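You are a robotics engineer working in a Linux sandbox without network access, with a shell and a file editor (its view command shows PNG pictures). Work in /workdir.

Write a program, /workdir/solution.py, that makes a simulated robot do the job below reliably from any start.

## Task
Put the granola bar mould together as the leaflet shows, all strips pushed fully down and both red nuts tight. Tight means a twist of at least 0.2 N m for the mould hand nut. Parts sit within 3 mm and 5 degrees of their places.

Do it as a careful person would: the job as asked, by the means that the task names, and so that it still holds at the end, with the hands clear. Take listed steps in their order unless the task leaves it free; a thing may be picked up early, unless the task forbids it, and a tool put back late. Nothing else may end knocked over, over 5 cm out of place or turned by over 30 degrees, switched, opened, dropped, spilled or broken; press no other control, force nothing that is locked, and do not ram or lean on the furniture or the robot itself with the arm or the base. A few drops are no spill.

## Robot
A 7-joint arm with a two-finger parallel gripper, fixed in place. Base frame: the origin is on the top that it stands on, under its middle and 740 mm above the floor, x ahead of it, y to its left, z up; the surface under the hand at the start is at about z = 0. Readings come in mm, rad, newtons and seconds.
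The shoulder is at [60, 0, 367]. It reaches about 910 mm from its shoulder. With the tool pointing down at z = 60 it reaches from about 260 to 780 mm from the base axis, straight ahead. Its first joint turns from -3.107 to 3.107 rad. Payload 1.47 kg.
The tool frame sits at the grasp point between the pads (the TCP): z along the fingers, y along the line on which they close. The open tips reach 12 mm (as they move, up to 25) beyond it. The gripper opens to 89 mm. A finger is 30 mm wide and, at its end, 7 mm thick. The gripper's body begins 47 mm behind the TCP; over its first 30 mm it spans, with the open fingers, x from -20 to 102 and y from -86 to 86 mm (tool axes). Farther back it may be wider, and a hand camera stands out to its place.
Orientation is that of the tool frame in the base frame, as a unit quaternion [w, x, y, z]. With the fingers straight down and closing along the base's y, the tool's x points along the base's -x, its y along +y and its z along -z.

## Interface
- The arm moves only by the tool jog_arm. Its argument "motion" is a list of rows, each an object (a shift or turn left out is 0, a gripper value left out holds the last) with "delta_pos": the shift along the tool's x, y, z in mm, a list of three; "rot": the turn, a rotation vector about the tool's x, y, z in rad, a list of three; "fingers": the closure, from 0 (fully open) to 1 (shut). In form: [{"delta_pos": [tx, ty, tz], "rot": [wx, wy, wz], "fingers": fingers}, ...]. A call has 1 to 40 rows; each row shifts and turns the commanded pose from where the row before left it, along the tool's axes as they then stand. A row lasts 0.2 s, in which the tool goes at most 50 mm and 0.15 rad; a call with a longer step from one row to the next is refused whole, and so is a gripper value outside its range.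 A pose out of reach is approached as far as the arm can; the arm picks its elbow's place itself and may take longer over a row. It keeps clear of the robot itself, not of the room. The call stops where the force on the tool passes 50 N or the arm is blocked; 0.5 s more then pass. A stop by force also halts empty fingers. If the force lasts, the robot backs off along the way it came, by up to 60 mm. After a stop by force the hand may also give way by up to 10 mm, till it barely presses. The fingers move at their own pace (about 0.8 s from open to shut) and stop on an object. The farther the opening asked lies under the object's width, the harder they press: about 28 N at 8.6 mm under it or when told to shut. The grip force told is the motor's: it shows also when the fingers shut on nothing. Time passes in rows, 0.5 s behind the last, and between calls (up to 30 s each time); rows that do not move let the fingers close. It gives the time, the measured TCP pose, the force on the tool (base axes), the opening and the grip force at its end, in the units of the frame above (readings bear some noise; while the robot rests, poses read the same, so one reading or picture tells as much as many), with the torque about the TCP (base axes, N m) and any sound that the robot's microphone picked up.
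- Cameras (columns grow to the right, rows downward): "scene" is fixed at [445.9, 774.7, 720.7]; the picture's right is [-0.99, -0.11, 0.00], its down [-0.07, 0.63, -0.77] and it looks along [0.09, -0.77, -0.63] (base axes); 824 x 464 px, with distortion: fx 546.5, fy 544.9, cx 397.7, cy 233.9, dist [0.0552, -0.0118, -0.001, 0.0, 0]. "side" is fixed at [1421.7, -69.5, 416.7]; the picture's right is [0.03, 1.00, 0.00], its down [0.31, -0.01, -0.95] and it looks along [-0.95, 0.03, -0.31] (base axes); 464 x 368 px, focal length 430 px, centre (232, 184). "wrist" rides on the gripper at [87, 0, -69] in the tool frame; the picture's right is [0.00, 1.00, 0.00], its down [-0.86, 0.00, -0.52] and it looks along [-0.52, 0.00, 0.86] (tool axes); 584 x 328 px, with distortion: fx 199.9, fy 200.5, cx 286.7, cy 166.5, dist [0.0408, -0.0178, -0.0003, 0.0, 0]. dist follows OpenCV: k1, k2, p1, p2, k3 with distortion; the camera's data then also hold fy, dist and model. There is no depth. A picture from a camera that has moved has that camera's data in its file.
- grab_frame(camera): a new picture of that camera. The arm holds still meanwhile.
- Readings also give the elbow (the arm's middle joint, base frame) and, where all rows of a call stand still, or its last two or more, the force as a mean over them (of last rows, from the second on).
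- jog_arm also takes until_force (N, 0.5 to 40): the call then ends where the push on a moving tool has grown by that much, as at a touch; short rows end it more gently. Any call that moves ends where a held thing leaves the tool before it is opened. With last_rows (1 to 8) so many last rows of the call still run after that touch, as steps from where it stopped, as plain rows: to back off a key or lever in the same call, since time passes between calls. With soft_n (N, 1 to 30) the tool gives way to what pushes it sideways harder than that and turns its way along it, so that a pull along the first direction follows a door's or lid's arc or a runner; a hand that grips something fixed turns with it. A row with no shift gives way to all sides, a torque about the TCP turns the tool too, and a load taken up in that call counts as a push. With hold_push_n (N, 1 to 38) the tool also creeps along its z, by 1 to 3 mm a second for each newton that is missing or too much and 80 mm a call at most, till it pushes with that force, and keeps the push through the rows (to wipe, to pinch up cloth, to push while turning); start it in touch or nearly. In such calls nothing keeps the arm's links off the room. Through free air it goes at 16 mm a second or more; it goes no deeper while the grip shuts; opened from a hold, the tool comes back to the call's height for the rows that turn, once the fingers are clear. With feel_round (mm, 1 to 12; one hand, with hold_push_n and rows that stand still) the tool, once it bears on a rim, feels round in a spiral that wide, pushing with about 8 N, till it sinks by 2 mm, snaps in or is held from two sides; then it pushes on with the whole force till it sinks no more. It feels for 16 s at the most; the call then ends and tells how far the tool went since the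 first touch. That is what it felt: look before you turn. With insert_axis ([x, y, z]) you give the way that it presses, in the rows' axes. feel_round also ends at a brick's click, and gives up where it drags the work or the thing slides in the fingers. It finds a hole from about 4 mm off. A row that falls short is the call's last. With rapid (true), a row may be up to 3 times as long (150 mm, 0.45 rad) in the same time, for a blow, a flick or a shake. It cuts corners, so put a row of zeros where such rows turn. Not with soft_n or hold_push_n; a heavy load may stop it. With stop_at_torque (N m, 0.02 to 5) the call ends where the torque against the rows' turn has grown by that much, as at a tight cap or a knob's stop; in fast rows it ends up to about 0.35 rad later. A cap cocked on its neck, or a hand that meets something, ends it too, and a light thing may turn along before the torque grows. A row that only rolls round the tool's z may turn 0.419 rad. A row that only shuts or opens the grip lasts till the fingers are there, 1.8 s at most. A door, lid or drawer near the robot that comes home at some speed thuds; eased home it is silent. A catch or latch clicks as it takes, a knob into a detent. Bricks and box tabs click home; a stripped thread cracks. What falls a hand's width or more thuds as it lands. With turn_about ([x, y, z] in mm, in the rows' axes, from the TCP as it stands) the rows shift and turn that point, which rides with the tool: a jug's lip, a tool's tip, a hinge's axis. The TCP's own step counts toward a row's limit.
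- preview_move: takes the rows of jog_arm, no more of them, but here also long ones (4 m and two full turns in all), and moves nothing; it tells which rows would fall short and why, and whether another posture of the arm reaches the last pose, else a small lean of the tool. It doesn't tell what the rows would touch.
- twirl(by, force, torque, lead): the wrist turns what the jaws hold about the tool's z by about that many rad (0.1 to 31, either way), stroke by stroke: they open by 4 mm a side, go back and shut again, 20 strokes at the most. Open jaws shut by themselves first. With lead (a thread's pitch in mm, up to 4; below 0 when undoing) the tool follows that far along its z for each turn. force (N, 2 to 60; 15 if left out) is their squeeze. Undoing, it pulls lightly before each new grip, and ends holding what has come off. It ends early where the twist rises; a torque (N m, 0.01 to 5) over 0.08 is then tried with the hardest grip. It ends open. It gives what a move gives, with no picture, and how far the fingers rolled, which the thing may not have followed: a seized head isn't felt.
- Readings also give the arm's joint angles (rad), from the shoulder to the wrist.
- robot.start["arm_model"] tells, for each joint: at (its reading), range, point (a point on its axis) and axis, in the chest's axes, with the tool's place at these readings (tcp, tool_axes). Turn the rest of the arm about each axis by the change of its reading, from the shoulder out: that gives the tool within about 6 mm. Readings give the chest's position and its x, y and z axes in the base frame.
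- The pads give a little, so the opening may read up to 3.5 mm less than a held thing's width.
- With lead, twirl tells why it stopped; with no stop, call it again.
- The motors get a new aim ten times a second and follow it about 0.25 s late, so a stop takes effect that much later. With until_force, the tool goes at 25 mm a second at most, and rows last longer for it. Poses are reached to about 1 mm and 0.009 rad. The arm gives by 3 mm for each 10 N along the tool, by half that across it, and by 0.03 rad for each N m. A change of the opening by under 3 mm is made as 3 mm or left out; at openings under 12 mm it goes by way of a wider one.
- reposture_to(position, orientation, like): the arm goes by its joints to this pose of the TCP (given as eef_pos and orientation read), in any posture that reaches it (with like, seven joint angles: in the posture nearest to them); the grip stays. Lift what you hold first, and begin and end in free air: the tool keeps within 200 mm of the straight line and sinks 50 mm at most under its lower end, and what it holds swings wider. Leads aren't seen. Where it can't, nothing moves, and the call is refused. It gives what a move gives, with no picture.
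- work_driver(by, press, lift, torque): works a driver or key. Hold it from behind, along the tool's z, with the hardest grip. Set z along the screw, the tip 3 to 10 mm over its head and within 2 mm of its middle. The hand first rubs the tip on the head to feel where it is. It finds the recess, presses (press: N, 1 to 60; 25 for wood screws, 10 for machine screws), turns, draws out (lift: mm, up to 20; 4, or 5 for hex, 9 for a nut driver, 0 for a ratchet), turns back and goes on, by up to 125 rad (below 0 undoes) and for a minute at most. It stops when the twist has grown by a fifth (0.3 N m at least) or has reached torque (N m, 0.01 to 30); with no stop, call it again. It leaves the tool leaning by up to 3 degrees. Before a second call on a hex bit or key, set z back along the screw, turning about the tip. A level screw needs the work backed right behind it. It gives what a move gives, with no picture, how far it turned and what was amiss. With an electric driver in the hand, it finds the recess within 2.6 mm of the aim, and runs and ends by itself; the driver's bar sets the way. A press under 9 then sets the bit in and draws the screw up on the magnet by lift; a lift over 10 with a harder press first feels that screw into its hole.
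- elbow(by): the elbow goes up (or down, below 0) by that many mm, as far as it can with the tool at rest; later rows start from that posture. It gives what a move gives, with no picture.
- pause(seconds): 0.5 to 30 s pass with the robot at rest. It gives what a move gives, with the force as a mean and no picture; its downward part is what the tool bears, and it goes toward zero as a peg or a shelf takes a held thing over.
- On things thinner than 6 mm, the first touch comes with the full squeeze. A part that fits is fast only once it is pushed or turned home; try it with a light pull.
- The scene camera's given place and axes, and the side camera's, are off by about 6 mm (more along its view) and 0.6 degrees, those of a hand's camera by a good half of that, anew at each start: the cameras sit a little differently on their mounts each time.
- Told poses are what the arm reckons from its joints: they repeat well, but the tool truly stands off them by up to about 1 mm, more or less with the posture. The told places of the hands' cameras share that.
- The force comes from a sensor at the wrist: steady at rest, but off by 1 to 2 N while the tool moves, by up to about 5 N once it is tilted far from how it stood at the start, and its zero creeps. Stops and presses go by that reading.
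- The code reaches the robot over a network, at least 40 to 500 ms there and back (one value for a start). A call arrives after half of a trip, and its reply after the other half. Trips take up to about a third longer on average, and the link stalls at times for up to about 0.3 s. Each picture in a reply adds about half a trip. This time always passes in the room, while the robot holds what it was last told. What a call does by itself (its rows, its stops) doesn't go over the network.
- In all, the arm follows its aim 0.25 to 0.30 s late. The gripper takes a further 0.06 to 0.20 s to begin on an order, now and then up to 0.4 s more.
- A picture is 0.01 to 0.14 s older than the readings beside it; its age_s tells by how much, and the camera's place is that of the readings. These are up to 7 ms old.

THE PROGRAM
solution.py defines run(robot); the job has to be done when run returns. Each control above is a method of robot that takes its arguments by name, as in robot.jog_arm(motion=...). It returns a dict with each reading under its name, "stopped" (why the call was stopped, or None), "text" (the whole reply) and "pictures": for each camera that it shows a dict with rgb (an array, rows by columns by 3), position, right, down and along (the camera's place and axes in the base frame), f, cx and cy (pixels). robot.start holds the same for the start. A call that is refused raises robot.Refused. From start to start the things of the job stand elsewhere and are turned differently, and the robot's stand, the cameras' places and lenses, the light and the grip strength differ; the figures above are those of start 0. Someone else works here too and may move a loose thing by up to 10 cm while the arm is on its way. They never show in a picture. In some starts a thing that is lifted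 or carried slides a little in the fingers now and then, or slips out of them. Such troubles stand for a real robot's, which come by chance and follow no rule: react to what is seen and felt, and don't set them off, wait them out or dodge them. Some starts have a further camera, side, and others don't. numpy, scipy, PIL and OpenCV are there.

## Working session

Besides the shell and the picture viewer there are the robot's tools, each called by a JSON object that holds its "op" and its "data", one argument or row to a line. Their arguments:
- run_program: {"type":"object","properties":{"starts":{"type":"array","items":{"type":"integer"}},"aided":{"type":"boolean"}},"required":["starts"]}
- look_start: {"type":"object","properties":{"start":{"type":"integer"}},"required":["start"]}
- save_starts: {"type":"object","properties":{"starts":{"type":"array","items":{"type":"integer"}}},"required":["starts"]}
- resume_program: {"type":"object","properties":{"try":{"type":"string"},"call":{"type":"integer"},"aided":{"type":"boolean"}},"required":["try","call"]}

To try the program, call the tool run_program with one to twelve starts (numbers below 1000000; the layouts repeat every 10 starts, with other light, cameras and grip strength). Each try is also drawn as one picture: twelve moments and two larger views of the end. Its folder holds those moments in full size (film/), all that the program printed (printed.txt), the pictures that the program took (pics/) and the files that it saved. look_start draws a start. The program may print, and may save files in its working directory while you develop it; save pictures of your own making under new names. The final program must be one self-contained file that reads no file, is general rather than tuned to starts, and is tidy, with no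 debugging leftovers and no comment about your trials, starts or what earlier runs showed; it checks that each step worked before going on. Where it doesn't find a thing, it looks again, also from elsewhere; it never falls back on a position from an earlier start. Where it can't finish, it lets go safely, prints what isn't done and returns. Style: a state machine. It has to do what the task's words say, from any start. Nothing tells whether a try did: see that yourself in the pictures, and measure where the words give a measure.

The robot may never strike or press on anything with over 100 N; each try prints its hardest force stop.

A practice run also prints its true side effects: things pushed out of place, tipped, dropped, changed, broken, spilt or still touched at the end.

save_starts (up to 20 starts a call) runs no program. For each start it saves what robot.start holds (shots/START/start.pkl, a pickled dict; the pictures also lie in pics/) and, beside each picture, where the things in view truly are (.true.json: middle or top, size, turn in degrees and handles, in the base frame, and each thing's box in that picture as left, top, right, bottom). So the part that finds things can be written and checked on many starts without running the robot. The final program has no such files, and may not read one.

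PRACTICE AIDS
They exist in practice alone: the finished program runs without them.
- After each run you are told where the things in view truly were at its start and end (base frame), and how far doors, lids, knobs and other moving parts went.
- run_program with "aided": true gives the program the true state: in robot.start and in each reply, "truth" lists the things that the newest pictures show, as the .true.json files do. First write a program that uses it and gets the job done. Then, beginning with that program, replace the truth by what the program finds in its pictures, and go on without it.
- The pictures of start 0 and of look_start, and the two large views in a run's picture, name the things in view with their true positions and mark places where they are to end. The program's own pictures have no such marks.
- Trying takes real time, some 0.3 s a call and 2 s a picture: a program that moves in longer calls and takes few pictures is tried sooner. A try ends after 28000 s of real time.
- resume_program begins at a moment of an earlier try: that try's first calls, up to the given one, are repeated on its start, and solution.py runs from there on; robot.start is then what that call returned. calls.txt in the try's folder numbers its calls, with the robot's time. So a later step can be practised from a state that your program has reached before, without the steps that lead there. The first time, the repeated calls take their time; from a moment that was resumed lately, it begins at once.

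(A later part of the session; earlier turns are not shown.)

View /workdir/v/scene.png

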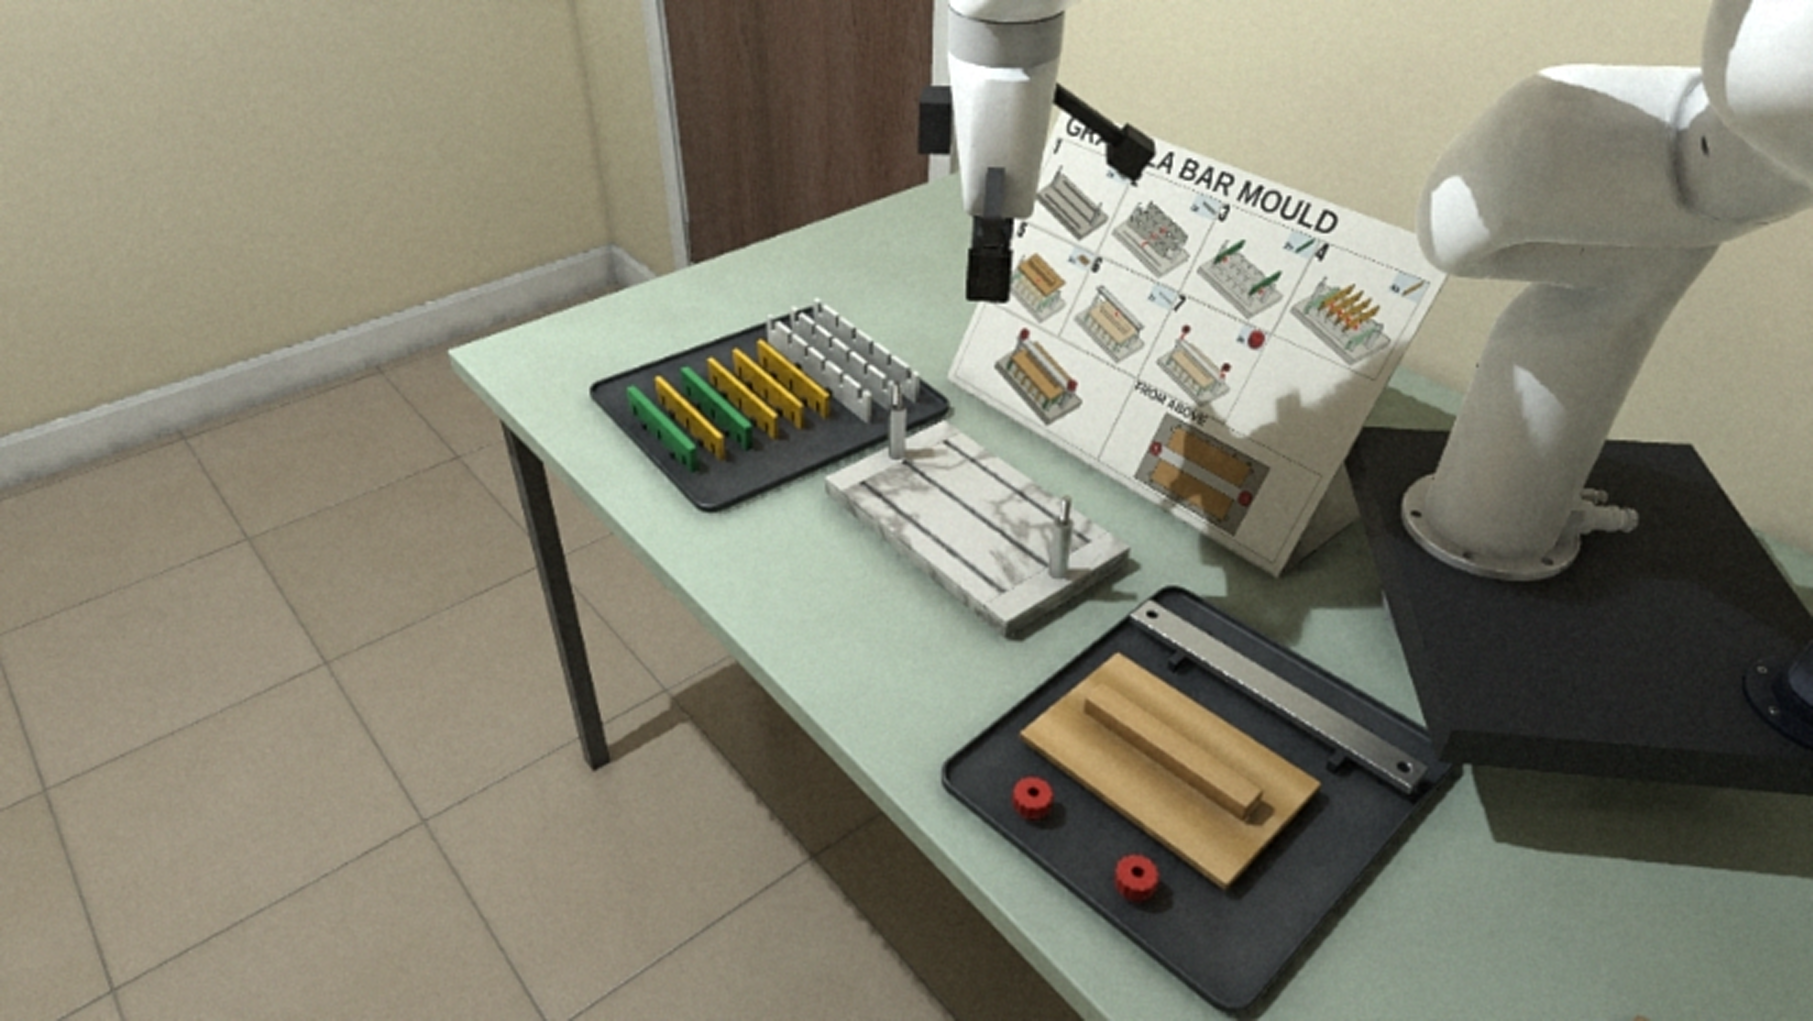

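View /workdir/v/wrist.png

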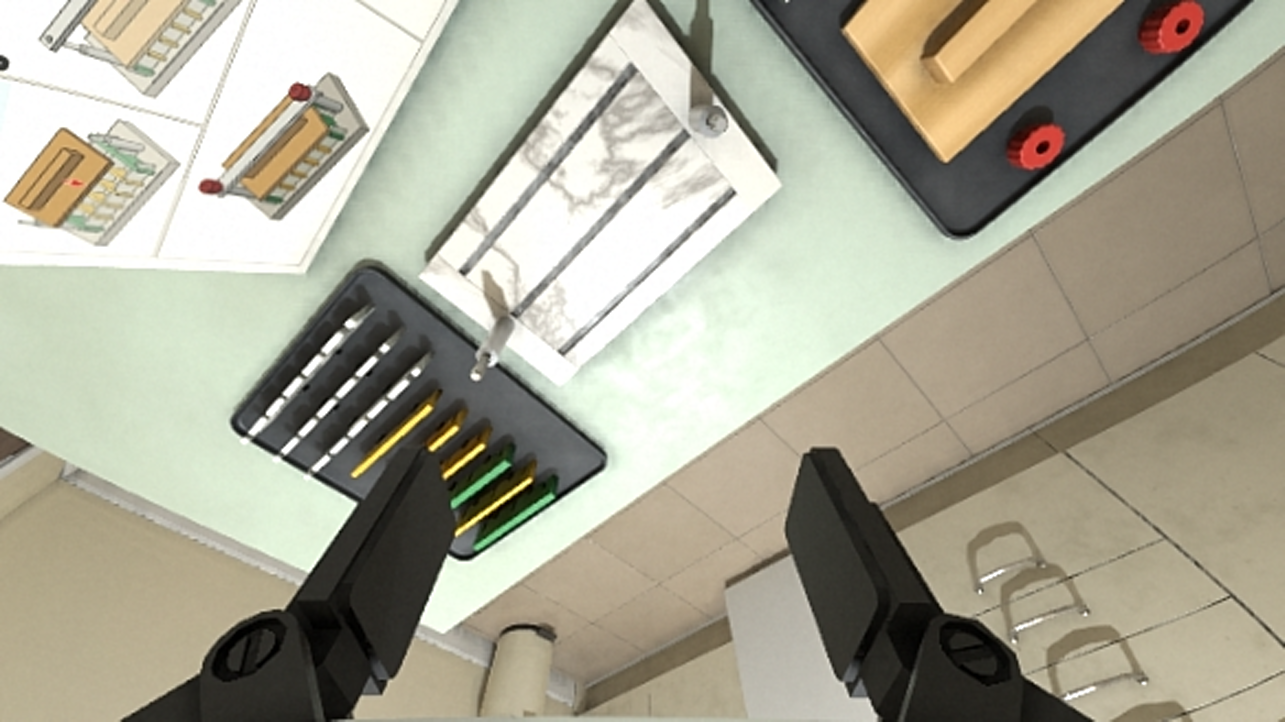

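View /workdir/v/side.png

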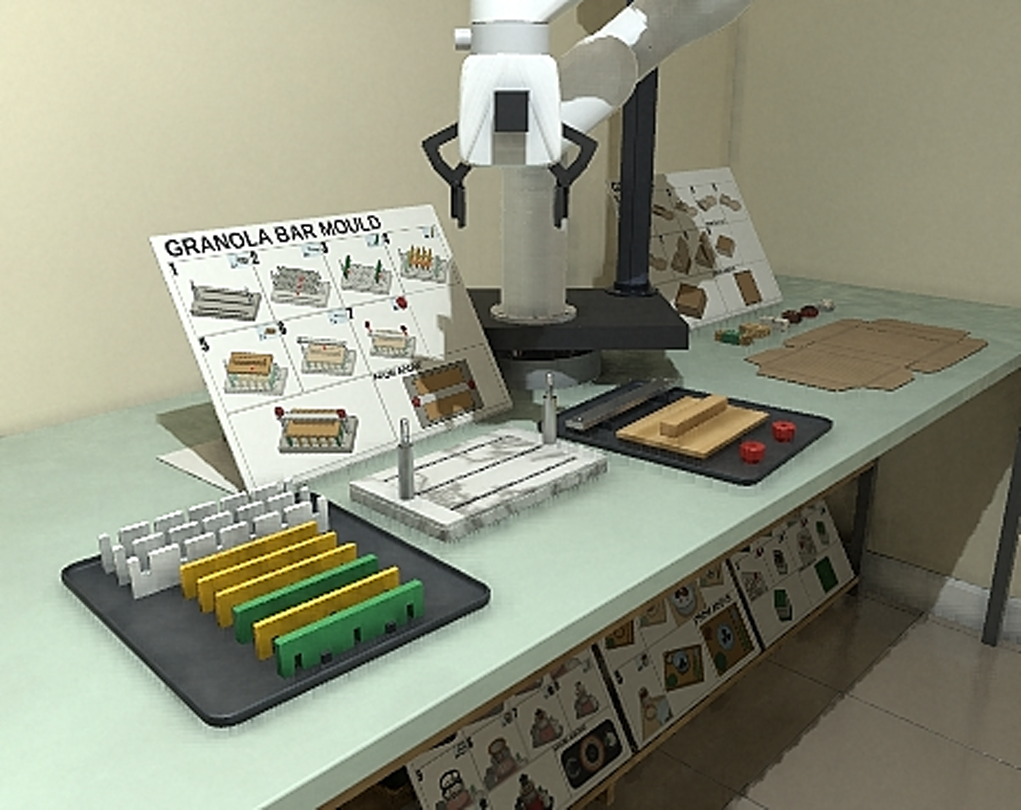

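```bash
cd /workdir; python3 -c "
import cv2, numpy as np, os
for c,sc in [('scene',0.6),('wrist',0.85)]:
    ims=[]
    for s in range(20):
        p='shots/%d/pics/000_%s.png'%(s,c)
        if os.path.exists(p):
            im=cv2.resize(cv2.imread(p),(496,280),interpolation=cv2.INTER_AREA)
            cv2.putText(im,str(s),(5,20),0,0.7,(0,0,255),2)
            ims.append(im)
    while len(ims)%4: ims.append(ims[0]*0)
    cv2.imwrite('v/all_%s.png'%c,np.vstack([np.hstack(ims[i:i+4]) for i in range(0,len(ims),4)]))
"
python3 -c "
import pickle,os,json
import numpy as np
np.set_printoptions(precision=3,suppress=True)
for s in range(20):
    if not os.path.exists('shots/%d/start.pkl'%s): continue
    d=pickle.load(open('shots/%d/start.pkl'%s,'rb'))
    print(s,d['eef_pos'],d['orientation'],d['joint angles'],list(d['pictures']))
    for c,p in d['pictures'].items():
        print('    ',c,p['position'],p['along'],p['f'],p['cx'],p['cy'],p.get('dist'),p['rgb'].shape)
    T={}
    for c in d['pictures']:
        for t in json.load(open('shots/%d/pics/000_%s.true.json'%(s,c)))['things']:
            if 'slab' in t['name'] or 'tray' in t['name'] or 'leaf' in t['name']: T[t['name']]=(t['centre'],t['yaw'])
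    print('    ',T)
"
```

```text
0 [460.8, -44.9, 295.8] [0.0, -0.002, 1.0, 0.0] [-1.63, -0.887, 1.244, 2.264, 0.848, 1.358, 2.349] ['scene', 'wrist', 'side']
     scene [445.9 774.7 720.7] [ 0.085 -0.77  -0.633] 546.5 397.7 233.9 [ 0.055 -0.012 -0.001  0.     0.   ] (464, 824, 3)
     wrist [373.7 -44.8 367.5] [ 0.516  0.002 -0.856] 199.9 286.7 166.5 [ 0.041 -0.018 -0.     0.     0.   ] (328, 584, 3)
     side [1421.7  -69.5  416.7] [-0.95   0.028 -0.311] 430.4 232.0 184.0 None (368, 464, 3)
     {'bar mould slab': ([463.0, -74.0, 53.0], 135.0), 'bar mould leaflet': ([283.0, -246.0, 133.0], 137.0), 'bar mould fittings tray': ([283.0, 186.0, 8.0], 140.0)}
1 [490.2, -211.6, 260.1] [0.0, -0.001, 1.0, 0.0] [-0.4, 0.108, -0.059, 2.112, 0.009, 0.922, 2.677] ['scene', 'wrist', 'side']
     scene [371.7 542.7 935.2] [ 0.202 -0.522 -0.829] 468.4 397.7 233.9 [ 0.055 -0.012 -0.001  0.     0.   ] (464, 824, 3)
     wrist [ 403.2 -211.1  331.9] [ 0.516  0.    -0.857] 199.9 286.7 166.5 [ 0.041 -0.018 -0.     0.     0.   ] (328, 584, 3)
     side [1241.1 -496.1  495.8] [-0.723  0.527 -0.447] 455.9 232.0 184.0 None (368, 464, 3)
     {'bar mould leaflet': ([295.0, -279.0, 133.0], 134.0), 'bar mould slab': ([463.0, -74.0, 53.0], 135.0), 'bar mould parts tray': ([700.0, -277.0, 7.0], 130.0)}
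2 [333.5, -320.1, 311.2] [0.0, -0.001, 1.0, 0.0] [-0.927, -0.143, 0.059, 2.244, 0.01, 1.04, 2.269] ['scene', 'wrist', 'side']
     scene [1052.8 -252.2  874.2] [-0.548  0.204 -0.811] 493.3 397.7 233.9 [ 0.055 -0.012 -0.001  0.     0.   ] (464, 824, 3)
     wrist [ 246.4 -320.   382.6] [ 0.519  0.    -0.855] 199.9 286.7 166.5 [ 0.041 -0.018 -0.     0.     0.   ] (328, 584, 3)
     side [1720.3   11.5  513.5] [-0.954 -0.049 -0.297] 505.5 232.0 184.0 None (368, 464, 3)
     {'bar mould leaflet': ([289.0, -258.0, 133.0], 134.0), 'bar mould slab': ([463.0, -74.0, 53.0], 135.0)}
3 [416.2, -202.5, 323.6] [0.0, 0.0, 1.0, 0.0] [-0.658, -0.195, 0.133, 2.257, 0.03, 1.079, 2.601] ['scene', 'wrist', 'side']
     scene [484.8 723.8 782.9] [ 0.096 -0.729 -0.678] 551.2 397.7 233.9 [ 0.055 -0.012 -0.001  0.     0.   ] (464, 824, 3)
     wrist [ 329.  -202.   395.5] [ 0.517  0.    -0.856] 199.9 286.7 166.5 [ 0.041 -0.018 -0.     0.     0.   ] (328, 584, 3)
     side [1345.6 -342.6  479.1] [-0.867  0.284 -0.409] 483.1 232.0 184.0 None (368, 464, 3)
     {'bar mould leaflet': ([306.0, -295.0, 133.0], 130.0), 'bar mould slab': ([463.0, -74.0, 53.0], 135.0), 'bar mould parts tray': ([706.0, -271.0, 7.0], 133.0)}
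4 [467.8, 94.3, 261.1] [0.0, 0.0, 1.0, 0.0] [-1.384, 0.667, 1.756, 2.286, -0.738, 1.127, -2.349] ['scene', 'wrist', 'side']
     scene [1109.6 -320.8  829.6] [-0.55   0.287 -0.784] 570.6 397.7 233.9 [ 0.055 -0.012 -0.001  0.     0.   ] (464, 824, 3)
     wrist [380.8  95.1 332.7] [ 0.517 -0.    -0.856] 199.9 286.7 166.5 [ 0.041 -0.018 -0.     0.     0.   ] (328, 584, 3)
     side [326.9 844.3 536.6] [ 0.194 -0.87  -0.453] 416.9 232.0 184.0 None (368, 464, 3)
     {'bar mould slab': ([463.0, -74.0, 53.0], 135.0), 'bar mould fittings tray': ([278.0, 150.0, 8.0], 137.0), 'bar mould leaflet': ([303.0, -283.0, 133.0], 133.0)}
6 [408.2, -217.8, 348.5] [0.0, 0.0, 1.0, 0.0] [-0.757, -0.213, 0.183, 2.201, 0.044, 1.15, 2.546] ['scene', 'wrist', 'side']
     scene [1080.1  -18.9  933.9] [-0.51   0.003 -0.86 ] 482.3 397.7 233.9 [ 0.055 -0.012 -0.001  0.     0.   ] (464, 824, 3)
     wrist [ 321.2 -217.4  420.2] [ 0.517  0.001 -0.856] 199.9 286.7 166.5 [ 0.041 -0.018 -0.     0.     0.   ] (328, 584, 3)
     side [461.9 909.5 422.2] [ 0.051 -0.948 -0.313] 395.3 232.0 184.0 None (368, 464, 3)
     {'bar mould leaflet': ([305.0, -273.0, 133.0], 135.0), 'bar mould slab': ([463.0, -74.0, 53.0], 135.0), 'bar mould parts tray': ([686.0, -260.0, 7.0], 129.0)}
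7 [444.2, -461.5, 265.6] [0.0, 0.0, 1.0, 0.0] [-0.775, 0.496, -0.127, 1.555, 0.068, 1.096, 2.224] ['scene', 'wrist', 'side']
     scene [1173.1 -117.4  792.1] [-0.671  0.045 -0.74 ] 500.0 397.7 233.9 [ 0.055 -0.012 -0.001  0.     0.   ] (464, 824, 3)
     wrist [ 357.1 -460.9  337.2] [ 0.518 -0.    -0.855] 199.9 286.7 166.5 [ 0.041 -0.018 -0.     0.     0.   ] (328, 584, 3)
     side [ 265.1 1198.7  507.7] [ 0.184 -0.935 -0.303] 505.5 232.0 184.0 None (368, 464, 3)
     {'bar mould leaflet': ([267.0, -240.0, 133.0], 133.0), 'bar mould parts tray': ([686.0, -250.0, 7.0], 135.0)}
8 [454.4, -89.4, 324.3] [-0.001, -0.001, 1.0, -0.001] [-1.772, -0.941, 1.187, 2.201, 0.85, 1.468, 2.222] ['scene', 'wrist', 'side']
     scene [1443.8 -284.5 1017.9] [-0.692  0.194 -0.695] 620.6 397.7 233.9 [ 0.055 -0.012 -0.001  0.     0.   ] (464, 824, 3)
     wrist [367.3 -88.9 395.9] [ 0.515 -0.002 -0.857] 199.9 286.7 166.5 [ 0.041 -0.018 -0.     0.     0.   ] (328, 584, 3)
     side [ 57.1 760.4 500.5] [ 0.457 -0.774 -0.438] 495.5 232.0 184.0 None (368, 464, 3)
     {'bar mould slab': ([463.0, -74.0, 53.0], 135.0), 'bar mould leaflet': ([264.0, -249.0, 133.0], 133.0), 'bar mould parts tray': ([679.0, -259.0, 7.0], 135.0)}
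10 [364.2, 305.1, 319.2] [0.0, 0.0, 1.0, 0.001] [0.696, -0.12, 0.086, 2.197, 0.012, 1.063, -2.365] ['scene', 'wrist', 'side']
     scene [1212.3 -370.2  668.4] [-0.703  0.365 -0.611] 509.0 397.7 233.9 [ 0.055 -0.012 -0.001  0.     0.   ] (464, 824, 3)
     wrist [276.8 305.1 390.9] [ 0.518  0.001 -0.855] 199.9 286.7 166.5 [ 0.041 -0.018 -0.     0.     0.   ] (328, 584, 3)
     side [132.6 802.2 483.4] [ 0.382 -0.828 -0.41 ] 484.7 232.0 184.0 None (368, 464, 3)
     {'bar mould fittings tray': ([283.0, 186.0, 8.0], 140.0)}
11 [316.8, -286.6, 301.5] [0.0, 0.002, 1.0, 0.001] [-0.944, -0.253, 0.098, 2.381, 0.03, 1.014, 2.279] ['scene', 'wrist', 'side']
     scene [375.3 555.1 901.3] [ 0.204 -0.545 -0.814] 460.9 397.7 233.9 [ 0.055 -0.012 -0.001  0.     0.   ] (464, 824, 3)
     wrist [ 229.7 -286.2  373. ] [ 0.517  0.001 -0.856] 199.9 286.7 166.5 [ 0.041 -0.018 -0.     0.     0.   ] (328, 584, 3)
     side [ 120.7 1119.2  619.8] [ 0.307 -0.863 -0.402] 505.5 232.0 184.0 None (368, 464, 3)
     {'bar mould leaflet': ([295.0, -279.0, 133.0], 134.0), 'bar mould slab': ([463.0, -74.0, 53.0], 135.0)}
12 [436.0, 182.8, 345.0] [0.0, 0.0, 1.0, -0.003] [1.206, -0.239, -0.695, 2.18, -0.171, 1.155, -2.546] ['scene', 'wrist', 'side']
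     scene [1115.  -266.3  862. ] [-0.586  0.233 -0.776] 515.4 397.7 233.9 [ 0.055 -0.012 -0.001  0.     0.   ] (464, 824, 3)
     wrist [348.8 183.4 416.7] [ 0.516 -0.005 -0.856] 199.9 286.7 166.5 [ 0.041 -0.018 -0.     0.     0.   ] (328, 584, 3)
     side [517.1 922.4 485.1] [-0.011 -0.931 -0.364] 389.2 232.0 184.0 None (368, 464, 3)
     {'bar mould fittings tray': ([281.0, 167.0, 8.0], 123.0), 'bar mould slab': ([463.0, -74.0, 53.0], 135.0)}
13 [450.7, 105.4, 295.8] [0.0, 0.0, 1.0, 0.003] [1.593, -0.564, -1.194, 2.297, -0.574, 1.141, -2.417] ['scene', 'wrist', 'side']
     scene [1118.2 -289.9  848.5] [-0.555  0.222 -0.802] 548.6 397.7 233.9 [ 0.055 -0.012 -0.001  0.     0.   ] (464, 824, 3)
     wrist [363.3 105.4 367.2] [ 0.518  0.004 -0.855] 199.9 286.7 166.5 [ 0.041 -0.018 -0.     0.     0.   ] (328, 584, 3)
     side [629.9 914.1 389.1] [-0.104 -0.959 -0.265] 368.1 232.0 184.0 None (368, 464, 3)
     {'bar mould slab': ([463.0, -74.0, 53.0], 135.0), 'bar mould fittings tray': ([270.0, 156.0, 8.0], 134.0)}
14 [458.5, -65.6, 338.8] [0.001, -0.002, 1.0, 0.0] [-1.702, -0.923, 1.157, 2.178, 0.824, 1.489, 2.292] ['scene', 'wrist', 'side']
     scene [1198.9 -116.7  820.5] [-0.667  0.076 -0.741] 540.6 397.7 233.9 [ 0.055 -0.012 -0.001  0.     0.   ] (464, 824, 3)
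     wrist [371.1 -65.3 410.2] [ 0.518  0.002 -0.856] 199.9 286.7 166.5 [ 0.041 -0.018 -0.     0.     0.   ] (328, 584, 3)
     side [127.5 822.2 364.5] [ 0.387 -0.88  -0.276] 457.0 232.0 184.0 None (368, 464, 3)
     {'bar mould slab': ([463.0, -74.0, 53.0], 135.0), 'bar mould leaflet': ([303.0, -283.0, 133.0], 133.0), 'bar mould fittings tray': ([278.0, 150.0, 8.0], 137.0)}
15 [425.7, -182.7, 336.6] [0.0, -0.001, 1.0, 0.001] [-0.993, -0.236, 0.49, 2.232, 0.124, 1.122, 2.574] ['scene', 'wrist', 'side']
     scene [ 163.   859.3 1065.4] [ 0.296 -0.631 -0.717] 620.6 397.7 233.9 [ 0.055 -0.012 -0.001  0.     0.   ] (464, 824, 3)
     wrist [ 338.5 -182.5  408.1] [ 0.517  0.002 -0.856] 199.9 286.7 166.5 [ 0.041 -0.018 -0.     0.     0.   ] (328, 584, 3)
     side [463.2 922.8 382.5] [ 0.061 -0.96  -0.273] 400.2 232.0 184.0 None (368, 464, 3)
     {'bar mould leaflet': ([319.0, -264.0, 133.0], 135.0), 'bar mould slab': ([463.0, -74.0, 53.0], 135.0), 'bar mould parts tray': ([697.0, -252.0, 7.0], 137.0)}
16 [506.8, -167.8, 247.2] [0.0, 0.0, 1.0, 0.0] [-0.052, 0.127, -0.316, 2.136, 0.051, 0.885, 2.744] ['scene', 'wrist', 'side']
     scene [554.5 561.1 935.5] [ 0.03  -0.575 -0.818] 533.5 397.7 233.9 [ 0.055 -0.012 -0.001  0.     0.   ] (464, 824, 3)
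     wrist [ 419.7 -167.4  318.9] [ 0.517 -0.002 -0.856] 199.9 286.7 166.5 [ 0.041 -0.018 -0.     0.     0.   ] (328, 584, 3)
     side [139.8 783.7 516.5] [ 0.411 -0.798 -0.441] 494.2 232.0 184.0 None (368, 464, 3)
     {'bar mould slab': ([463.0, -74.0, 53.0], 135.0), 'bar mould leaflet': ([305.0, -273.0, 133.0], 135.0), 'bar mould parts tray': ([686.0, -260.0, 7.0], 129.0)}
17 [332.1, -309.1, 270.1] [0.001, 0.001, 1.0, 0.0] [-0.897, -0.12, 0.047, 2.346, 0.009, 0.915, 2.288] ['scene', 'wrist', 'side']
     scene [1227.4 -304.7  641.5] [-0.752  0.276 -0.599] 525.0 397.7 233.9 [ 0.055 -0.012 -0.001  0.     0.   ] (464, 824, 3)
     wrist [ 245.  -308.4  341.6] [ 0.518 -0.001 -0.855] 199.9 286.7 166.5 [ 0.041 -0.018 -0.     0.     0.   ] (328, 584, 3)
     side [240.7 833.6 453.8] [ 0.259 -0.888 -0.381] 407.2 232.0 184.0 None (368, 464, 3)
     {'bar mould leaflet': ([267.0, -240.0, 133.0], 133.0), 'bar mould slab': ([463.0, -74.0, 53.0], 135.0), 'bar mould parts tray': ([686.0, -250.0, 7.0], 135.0)}
18 [461.8, -33.7, 263.5] [0.0, 0.0, 1.0, 0.0] [1.396, -0.75, -1.321, 2.328, -0.796, 1.182, -2.609] ['scene', 'wrist', 'side']
     scene [1218.2  -28.1  799.8] [-0.691  0.011 -0.723] 562.8 397.7 233.9 [ 0.055 -0.012 -0.001  0.     0.   ] (464, 824, 3)
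     wrist [374.5 -33.5 335. ] [ 0.518 -0.    -0.855] 199.9 286.7 166.5 [ 0.041 -0.018 -0.     0.     0.   ] (328, 584, 3)
     side [ 91.5 826.1 353.5] [ 0.414 -0.864 -0.285] 492.9 232.0 184.0 None (368, 464, 3)
     {'bar mould slab': ([463.0, -74.0, 53.0], 135.0), 'bar mould leaflet': ([264.0, -249.0, 133.0], 133.0), 'bar mould fittings tray': ([281.0, 193.0, 8.0], 140.0)}
19 [347.6, -280.0, 344.3] [-0.001, -0.001, 1.0, 0.0] [-0.885, -0.239, 0.105, 2.239, 0.026, 1.14, 2.347] ['scene', 'wrist', 'side']
     scene [1272.6 -185.5  707.2] [-0.759  0.123 -0.639] 554.2 397.7 233.9 [ 0.055 -0.012 -0.001  0.     0.   ] (464, 824, 3)
     wrist [ 260.6 -279.6  415.9] [ 0.516 -0.001 -0.857] 199.9 286.7 166.5 [ 0.041 -0.018 -0.     0.     0.   ] (328, 584, 3)
     side [ 25.3 742.3 404.9] [ 0.493 -0.805 -0.328] 495.5 232.0 184.0 None (368, 464, 3)
     {'bar mould leaflet': ([279.0, -252.0, 133.0], 135.0), 'bar mould slab': ([463.0, -74.0, 53.0], 135.0)}
```

View /workdir/v/all_scene.png

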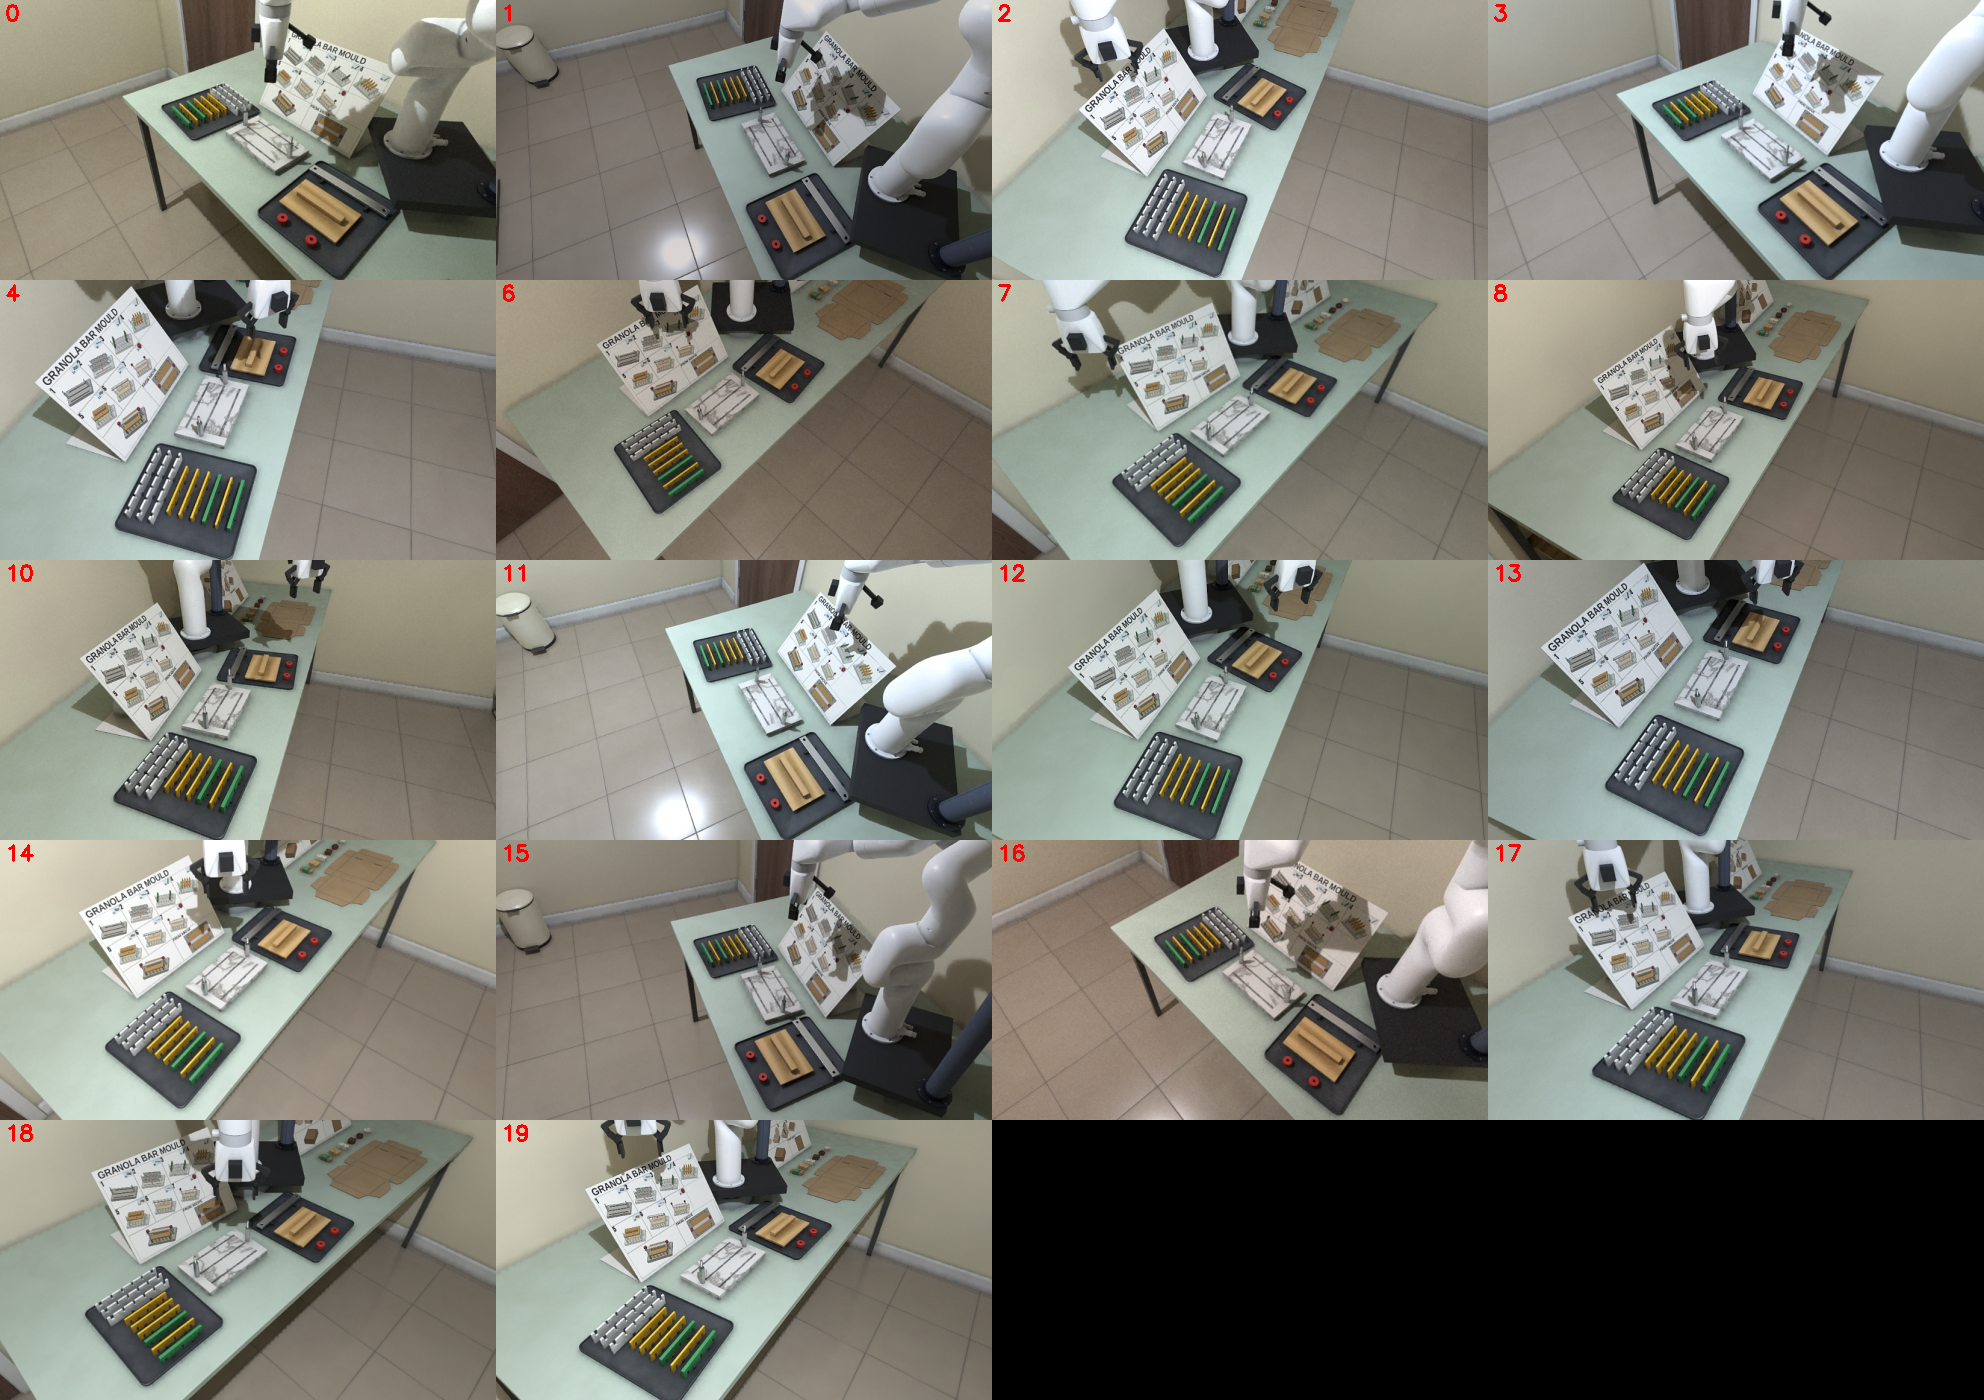

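View /workdir/v/all_wrist.png

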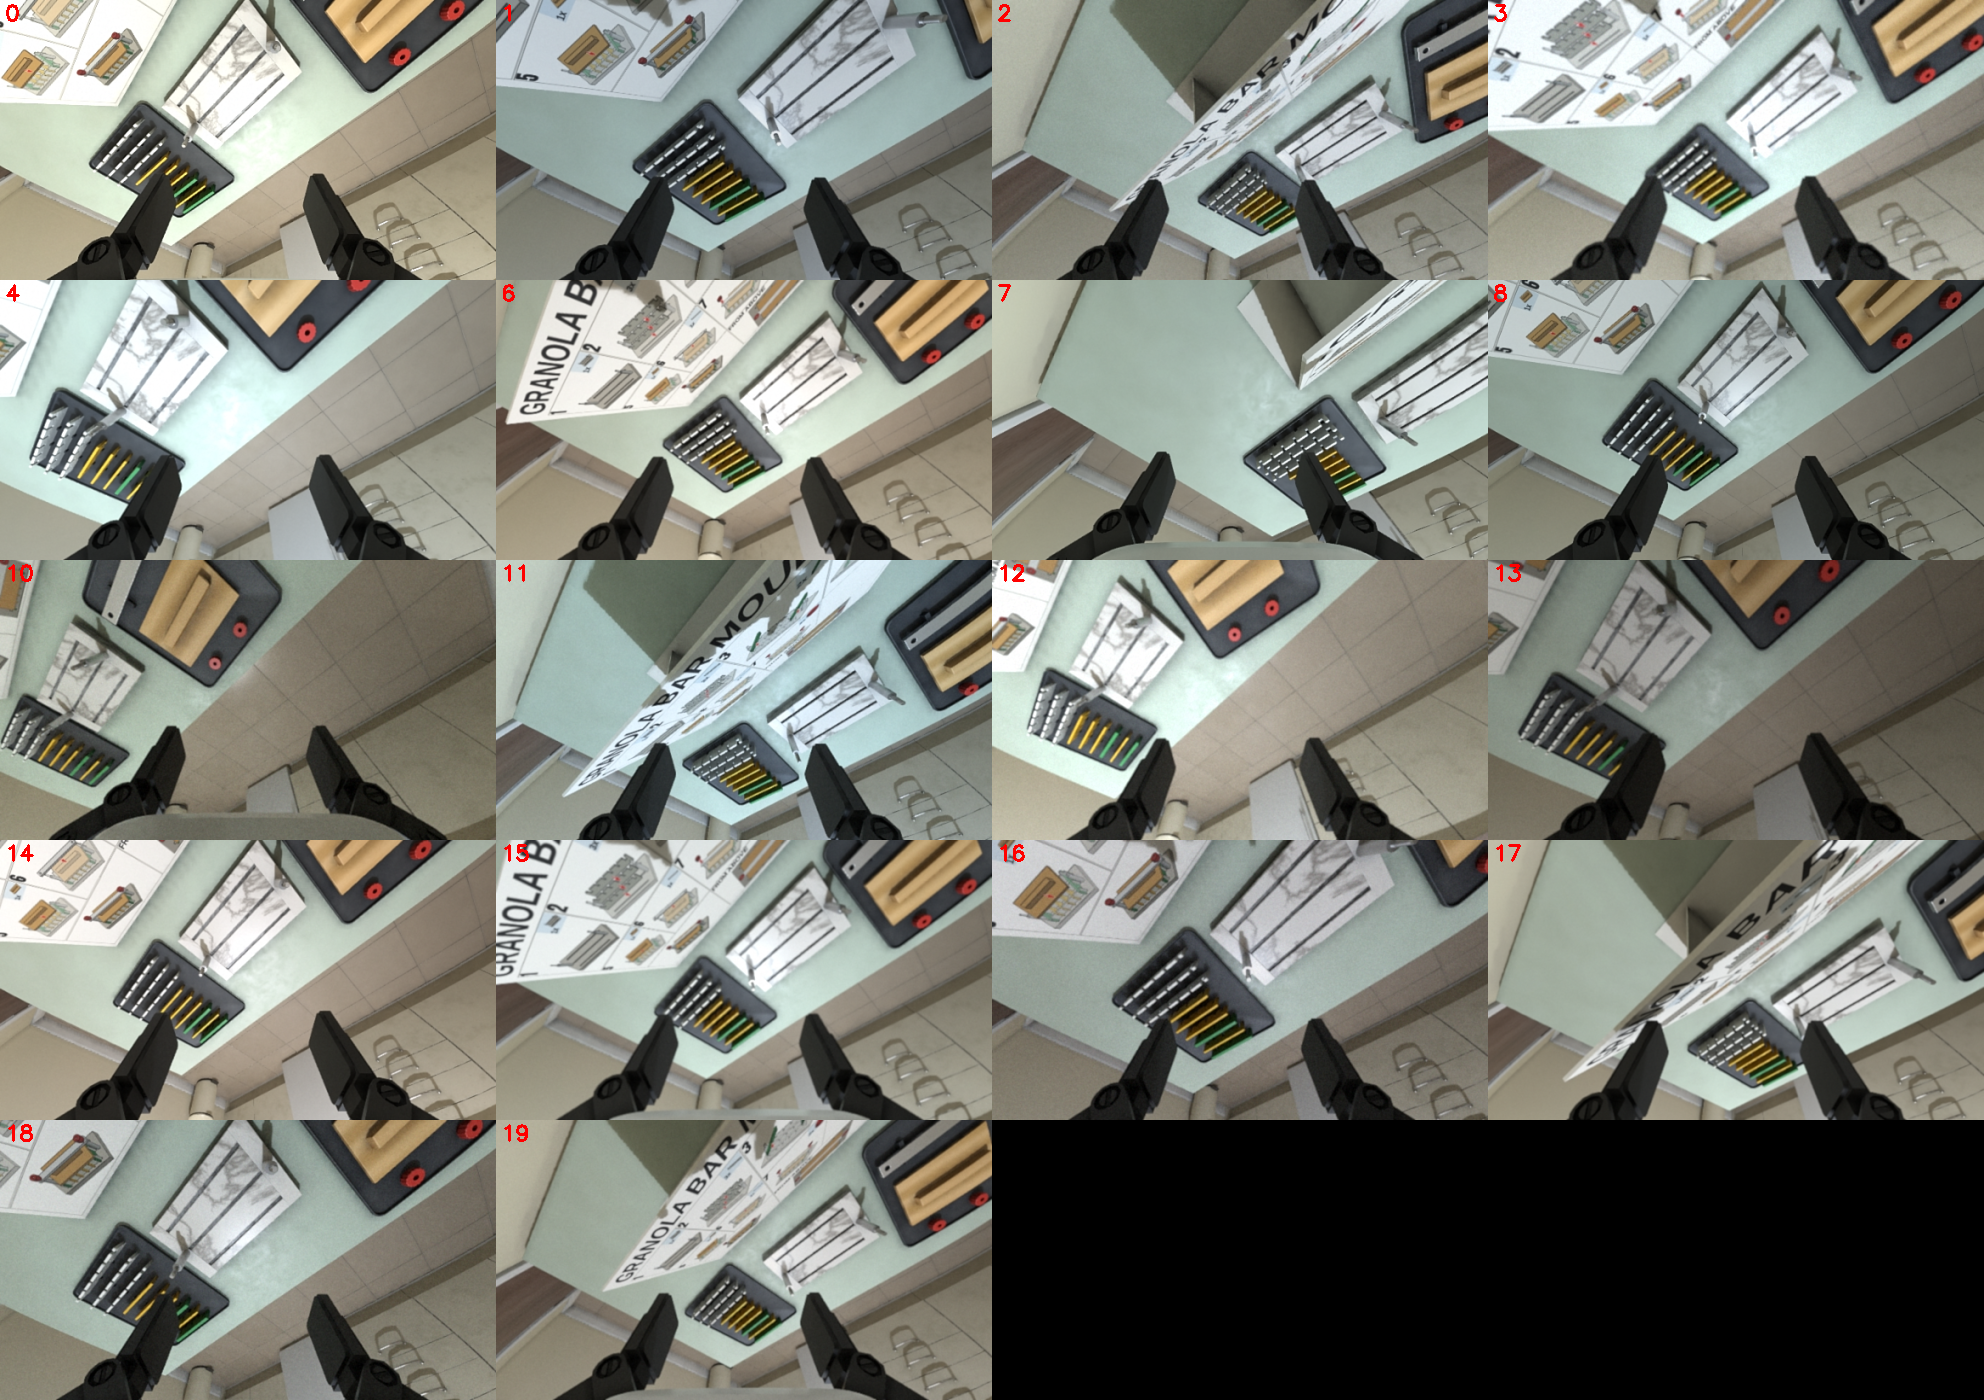

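```bash
mkdir -p /workdir/dev; cd /workdir; cat > dev/base.py <<'EOF'
import math, pickle
import numpy as np
import cv2
from scipy.spatial.transform import Rotation as Rot

def quat_R(q):
    return Rot.from_quat([q[1], q[2], q[3], q[0]]).as_matrix()
def R_quat(R):
    x, y, z, w = Rot.from_matrix(R).as_quat()
    return [float(w), float(x), float(y), float(z)]
def down(deg, pitch=0.0, roll=0.0):
    t = math.radians(deg); c, s = math.cos(t), math.sin(t)
    R = np.array([[-c, -s, 0], [-s, c, 0], [0, 0, -1.0]])
    return R @ Rot.from_rotvec([0, math.radians(pitch), 0]).as_matrix() @ Rot.from_rotvec([math.radians(roll), 0, 0]).as_matrix()

class Arm:
    def __init__(s, robot):
        s.r = robot; s.log = []; s.take(robot.start)
    def take(s, rep):
        if 'eef_pos' in rep:
            s.rep = rep; s.p = np.array(rep['eef_pos'], float); s.R = quat_R(rep['orientation'])
        return rep
    def rows(s, p, R, step=45, astep=0.14, fingers=None):
        p = np.array(p, float)
        rv = Rot.from_matrix(s.R.T @ R).as_rotvec()
        n = max(1, int(math.ceil(max(np.linalg.norm(p - s.p) / step, np.linalg.norm(rv) / astep))))
        out = []
        for i in range(n):
            Ri = s.R @ Rot.from_rotvec(rv * i / n).as_matrix()
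            row = dict(delta_pos=(Ri.T @ (p - s.p) / n).tolist(), rot=(rv / n).tolist())
            if fingers is not None: row['fingers'] = fingers
            out.append(row)
        return out
    def go(s, p, R=None, step=45, fingers=None, **kw):
        R = s.R if R is None else R
        rep = s.take(s.r.jog_arm(motion=s.rows(p, R, step, fingers=fingers), **kw))
        print('go', np.round(p, 1), 'err', np.round(s.p - p, 2), np.round(Rot.from_matrix(s.R @ R.T).as_rotvec(), 4), 'F', rep['ft_force'], 'w', rep['gripper_width'], 't', rep['time'], rep['stopped'], list(rep.get('pictures', {})))
        return rep
    def grip(s, f):
        rep = s.take(s.r.jog_arm(motion=[dict(fingers=f)]))
        print('grip', f, rep['gripper_width'], rep['grip_force'], rep['eef_pos'], rep['ft_force'])
        return rep
    def pic(s, cam='wrist', tag=''):
        rep = s.r.grab_frame(camera=cam); s.take(rep)
        s.log.append(dict(tag=tag, cam=cam, pic=rep['pictures'][cam], p=s.p.copy(), R=s.R.copy(), w=s.rep['gripper_width'], truth=rep.get('truth')))
        return rep
    def save(s):
        pickle.dump(s.log, open('log.pkl', 'wb'))
EOF
cat > dev/e1.py <<'EOF'
def run(robot):
    a = Arm(robot)
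    r = a.go([a.p[0], a.p[1], 380])
    print(r['text'])
    r = a.take(robot.reposture_to(position=[520, -60, 330], orientation=R_quat(down(135)), like=[-0.13, 0.1, 0, 1.9, 0, 1.1, 0.65]))
    print(r['text'])
    r = a.pic(); print(r['text']); print(r.keys()); print(r.get('truth'))
    # leaflet
    a.go([430, -110, 330], down(225))
    a.pic()
    a.go([400, -140, 260], down(225, -20)); a.pic()
    a.go([400, -140, 260], down(225, -35)); a.pic()
    a.go([470, -190, 240], down(225, -35)); a.pic()
    a.go([340, -70, 240], down(225, -35)); a.pic()
    a.go([400, -110, 190], down(225, -20)); a.pic()
    a.go([463, -74, 220], down(225)); a.pic()
    a.go([463, -74, 140], down(225)); a.pic()
    a.go([463, -74, 80], down(225)); a.pic()
    a.go([463, -74, 180], down(225));
    a.go([463, -74, 180], down(135)); a.pic()
    a.go([440, -50, 140], down(135)); a.pic()
    a.go([690, -260, 180], down(135)); a.pic()
    a.go([650, -250, 100], down(135)); a.pic()
    a.go([690, -260, 180], down(225)); a.pic()
    a.go([700, -200, 100], down(225)); a.pic()
    a.go([620, -290, 100], down(45)); a.pic()
    a.go([620, -290, 200], down(135));
    a.go([300, 190, 200], down(135)); a.pic()
    a.go([380, 250, 100], down(135)); a.pic()
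    a.go([280, 150, 130], down(135)); a.pic()
    a.save()
EOF
cat dev/base.py dev/e1.py > solution.py
```

```text
(no output)
```

{"op": "run_program", "data": {
  "starts": [0],
  "aided": true
}}

```text
start 0: the program ran to its end; ended at 53 s after 43 calls; force stops 0; side effects: mould leaflet is still touched; picture: runs/002_start0/film.png
truly, at the start (base frame, mm): end wall middle [779.0, -174.0, 19.0], turned 132.0 degrees; bar divider middle [756.0, -195.0, 19.0], turned 132.0 degrees; end wall middle [733.0, -216.0, 19.0], turned 132.0 degrees; bar divider middle [710.0, -236.0, 19.0], turned 132.0 degrees; bar divider middle [687.0, -257.0, 19.0], turned 132.0 degrees; bar divider middle [664.0, -278.0, 19.0], turned 132.0 degrees; long rail middle [641.0, -299.0, 22.0], turned 132.0 degrees; long rail middle [618.0, -319.0, 22.0], turned 132.0 degrees; long rail middle [595.0, -340.0, 22.0], turned 132.0 degrees; pressing plate middle [307.0, 192.0, 21.0], turned 140.0 degrees; clamp bar middle [225.0, 117.0, 20.0], turned 140.0 degrees; mould hand nut middle [404.0, 239.0, 14.0], turned 140.0 degrees; mould hand nut middle [335.0, 296.0, 14.0], turned 140.0 degrees; bar mould slab middle [463.0, -74.0, 53.0], turned 135.0 degrees; bar mould leaflet middle [283.0, -246.0, 133.0], turned 137.0 degrees; bar mould fittings tray middle [283.0, 186.0, 8.0], turned 140.0 degrees
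truly, at the end (base frame, mm): end wall middle [779.0, -174.0, 19.0], turned 132.0 degrees; bar divider middle [756.0, -195.0, 19.0], turned 132.0 degrees; end wall middle [733.0, -216.0, 19.0], turned 132.0 degrees; bar divider middle [710.0, -236.0, 19.0], turned 132.0 degrees; bar divider middle [687.0, -257.0, 19.0], turned 132.0 degrees; bar divider middle [664.0, -278.0, 19.0], turned 132.0 degrees; long rail middle [641.0, -299.0, 22.0], turned 132.0 degrees; long rail middle [618.0, -319.0, 22.0], turned 132.0 degrees; long rail middle [595.0, -340.0, 22.0], turned 132.0 degrees; pressing plate middle [307.0, 192.0, 21.0], turned 140.0 degrees; clamp bar middle [225.0, 117.0, 20.0], turned 140.0 degrees; mould hand nut middle [404.0, 239.0, 14.0], turned 140.0 degrees; mould hand nut middle [335.0, 296.0, 14.0], turned 140.0 degrees; bar mould parts tray middle [687.0, -257.0, 7.0], turned 132.0 degrees; bar mould slab middle [463.0, -74.0, 53.0], turned 135.0 degrees; bar mould leaflet middle [260.0, -378.0, 133.0], turned 96.0 degrees
.0, 13.0]}]
go [ 430 -110  330] err [ 0.4  0.3 -0.3] [-0.0032 -0.0078 -0.0032] F [0.3, -0.1, 0.1] w 88.8 t 7.6 None []
go [ 400 -140  260] err [-0.6 -0.3  0.2] [ 0.0048  0.001  -0.0006] F [-0.1, -0.2, 0.3] w 88.8 t 9.4 None []
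go [ 400 -140  260] err [-0.9  0.9  0. ] [-0.0016  0.0012 -0.0044] F [0.1, -0.2, 0.4] w 88.8 t 11.7 None []
go [ 470 -190  240] err [0.3 0.9 0.4] [-0.0027  0.      0.0054] F [-0.2, 0.0, 0.4] w 88.8 t 14.1 None []
go [340 -70 240] err [ 1.6 -1.  -0.2] [ 0.0022 -0.0014 -0.0028] F [0.1, -0.2, 0.3] w 88.8 t 16.9 None []
go [ 400 -110  190] err [-0.9  1.7  0.3] [-0.0053 -0.001  -0.001 ] F [0.1, 0.1, 0.2] w 88.8 t 19.3 None []
go [463 -74 220] err [ 0.5 -0.9 -0.2] [0.0048 0.0041 0.0005] F [0.0, -0.2, -0.1] w 88.8 t 21.2 None []
go [463 -74 140] err [-0.4  0.5 -0.3] [-0.0008  0.0018  0.0031] F [0.0, -0.1, 0.1] w 88.8 t 22.8 None []
go [463 -74  80] err [ 0.  -0.8 -0.1] [ 0.0008 -0.0018  0.0023] F [0.1, -0.3, 0.2] w 88.8 t 24.4 None []
go [463 -74 180] err [-0.7  1.   0.9] [-0.0003 -0.0045  0.0023] F [-0.1, -0.4, 0.2] w 88.8 t 26.3 None []
go [463 -74 180] err [ 0.7 -0.5 -0.7] [-0.0018  0.0008 -0.005 ] F [0.0, -0.4, 0.1] w 88.8 t 29.6 None []
go [440 -50 140] err [ 0.1 -0.6  0.1] [-0.0018  0.0008 -0.0031] F [-0.2, 0.2, 0.2] w 88.8 t 32.0 None []
go [ 690 -260  180] err [ 0.7  0.6 -1.1] [0.0023 0.0055 0.0058] F [0.4, 0.0, 0.3] w 88.8 t 34.8 None []
go [ 650 -250  100] err [0.3 0.6 0.3] [ 0.0029 -0.0034 -0.0023] F [-0.2, -0.2, 0.2] w 88.8 t 36.5 None []
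go [ 690 -260  180] err [-0.5 -0.7 -0.2] [ 0.0008 -0.0018  0.0005] F [-0.5, -0.2, -0.1] w 88.8 t 40.2 None []
go [ 700 -200  100] err [ 0.4 -0.5 -0.5] [-0.0011 -0.0026  0.0005] F [-0.9, -0.2, -0.5] w 88.8 t 42.1 None []
go [ 620 -290  100] err [19.6 30.1 -0.8] [ 0.0086  0.0058 -0.6974] F [0.0, -0.2, 0.5] w 88.8 t 47.1 stopped in row 20: the arm was blocked (forearm on something outside); the commanded pose is now the measured one []
go [ 620 -290  200] err [  19.6   30.7 -100.9] [ 2.0000e-04  1.3500e-02 -2.2681e+00] F [-0.3, -0.1, -0.1] w 88.8 t 48.6 None []
go [300 190 200] err [ 339.9 -450.1  -95.3] [ 0.006  -0.0052 -2.2622] F [-0.1, -0.1, 0.0] w 88.8 t 49.7 stopped in row 2: the arm was blocked (forearm on something outside); the commanded pose is now the measured one []
go [380 250 100] err [ 260.9 -510.6    6.8] [ 0.0073 -0.0084 -2.2622] F [-0.4, 0.0, 0.0] w 88.8 t 51.0 None []
go [280 150 130] err [ 360.9 -410.7  -23.2] [ 0.0073 -0.0084 -2.2622] F [-0.3, -0.1, -0.2] w 88.8 t 52.4 None []
```

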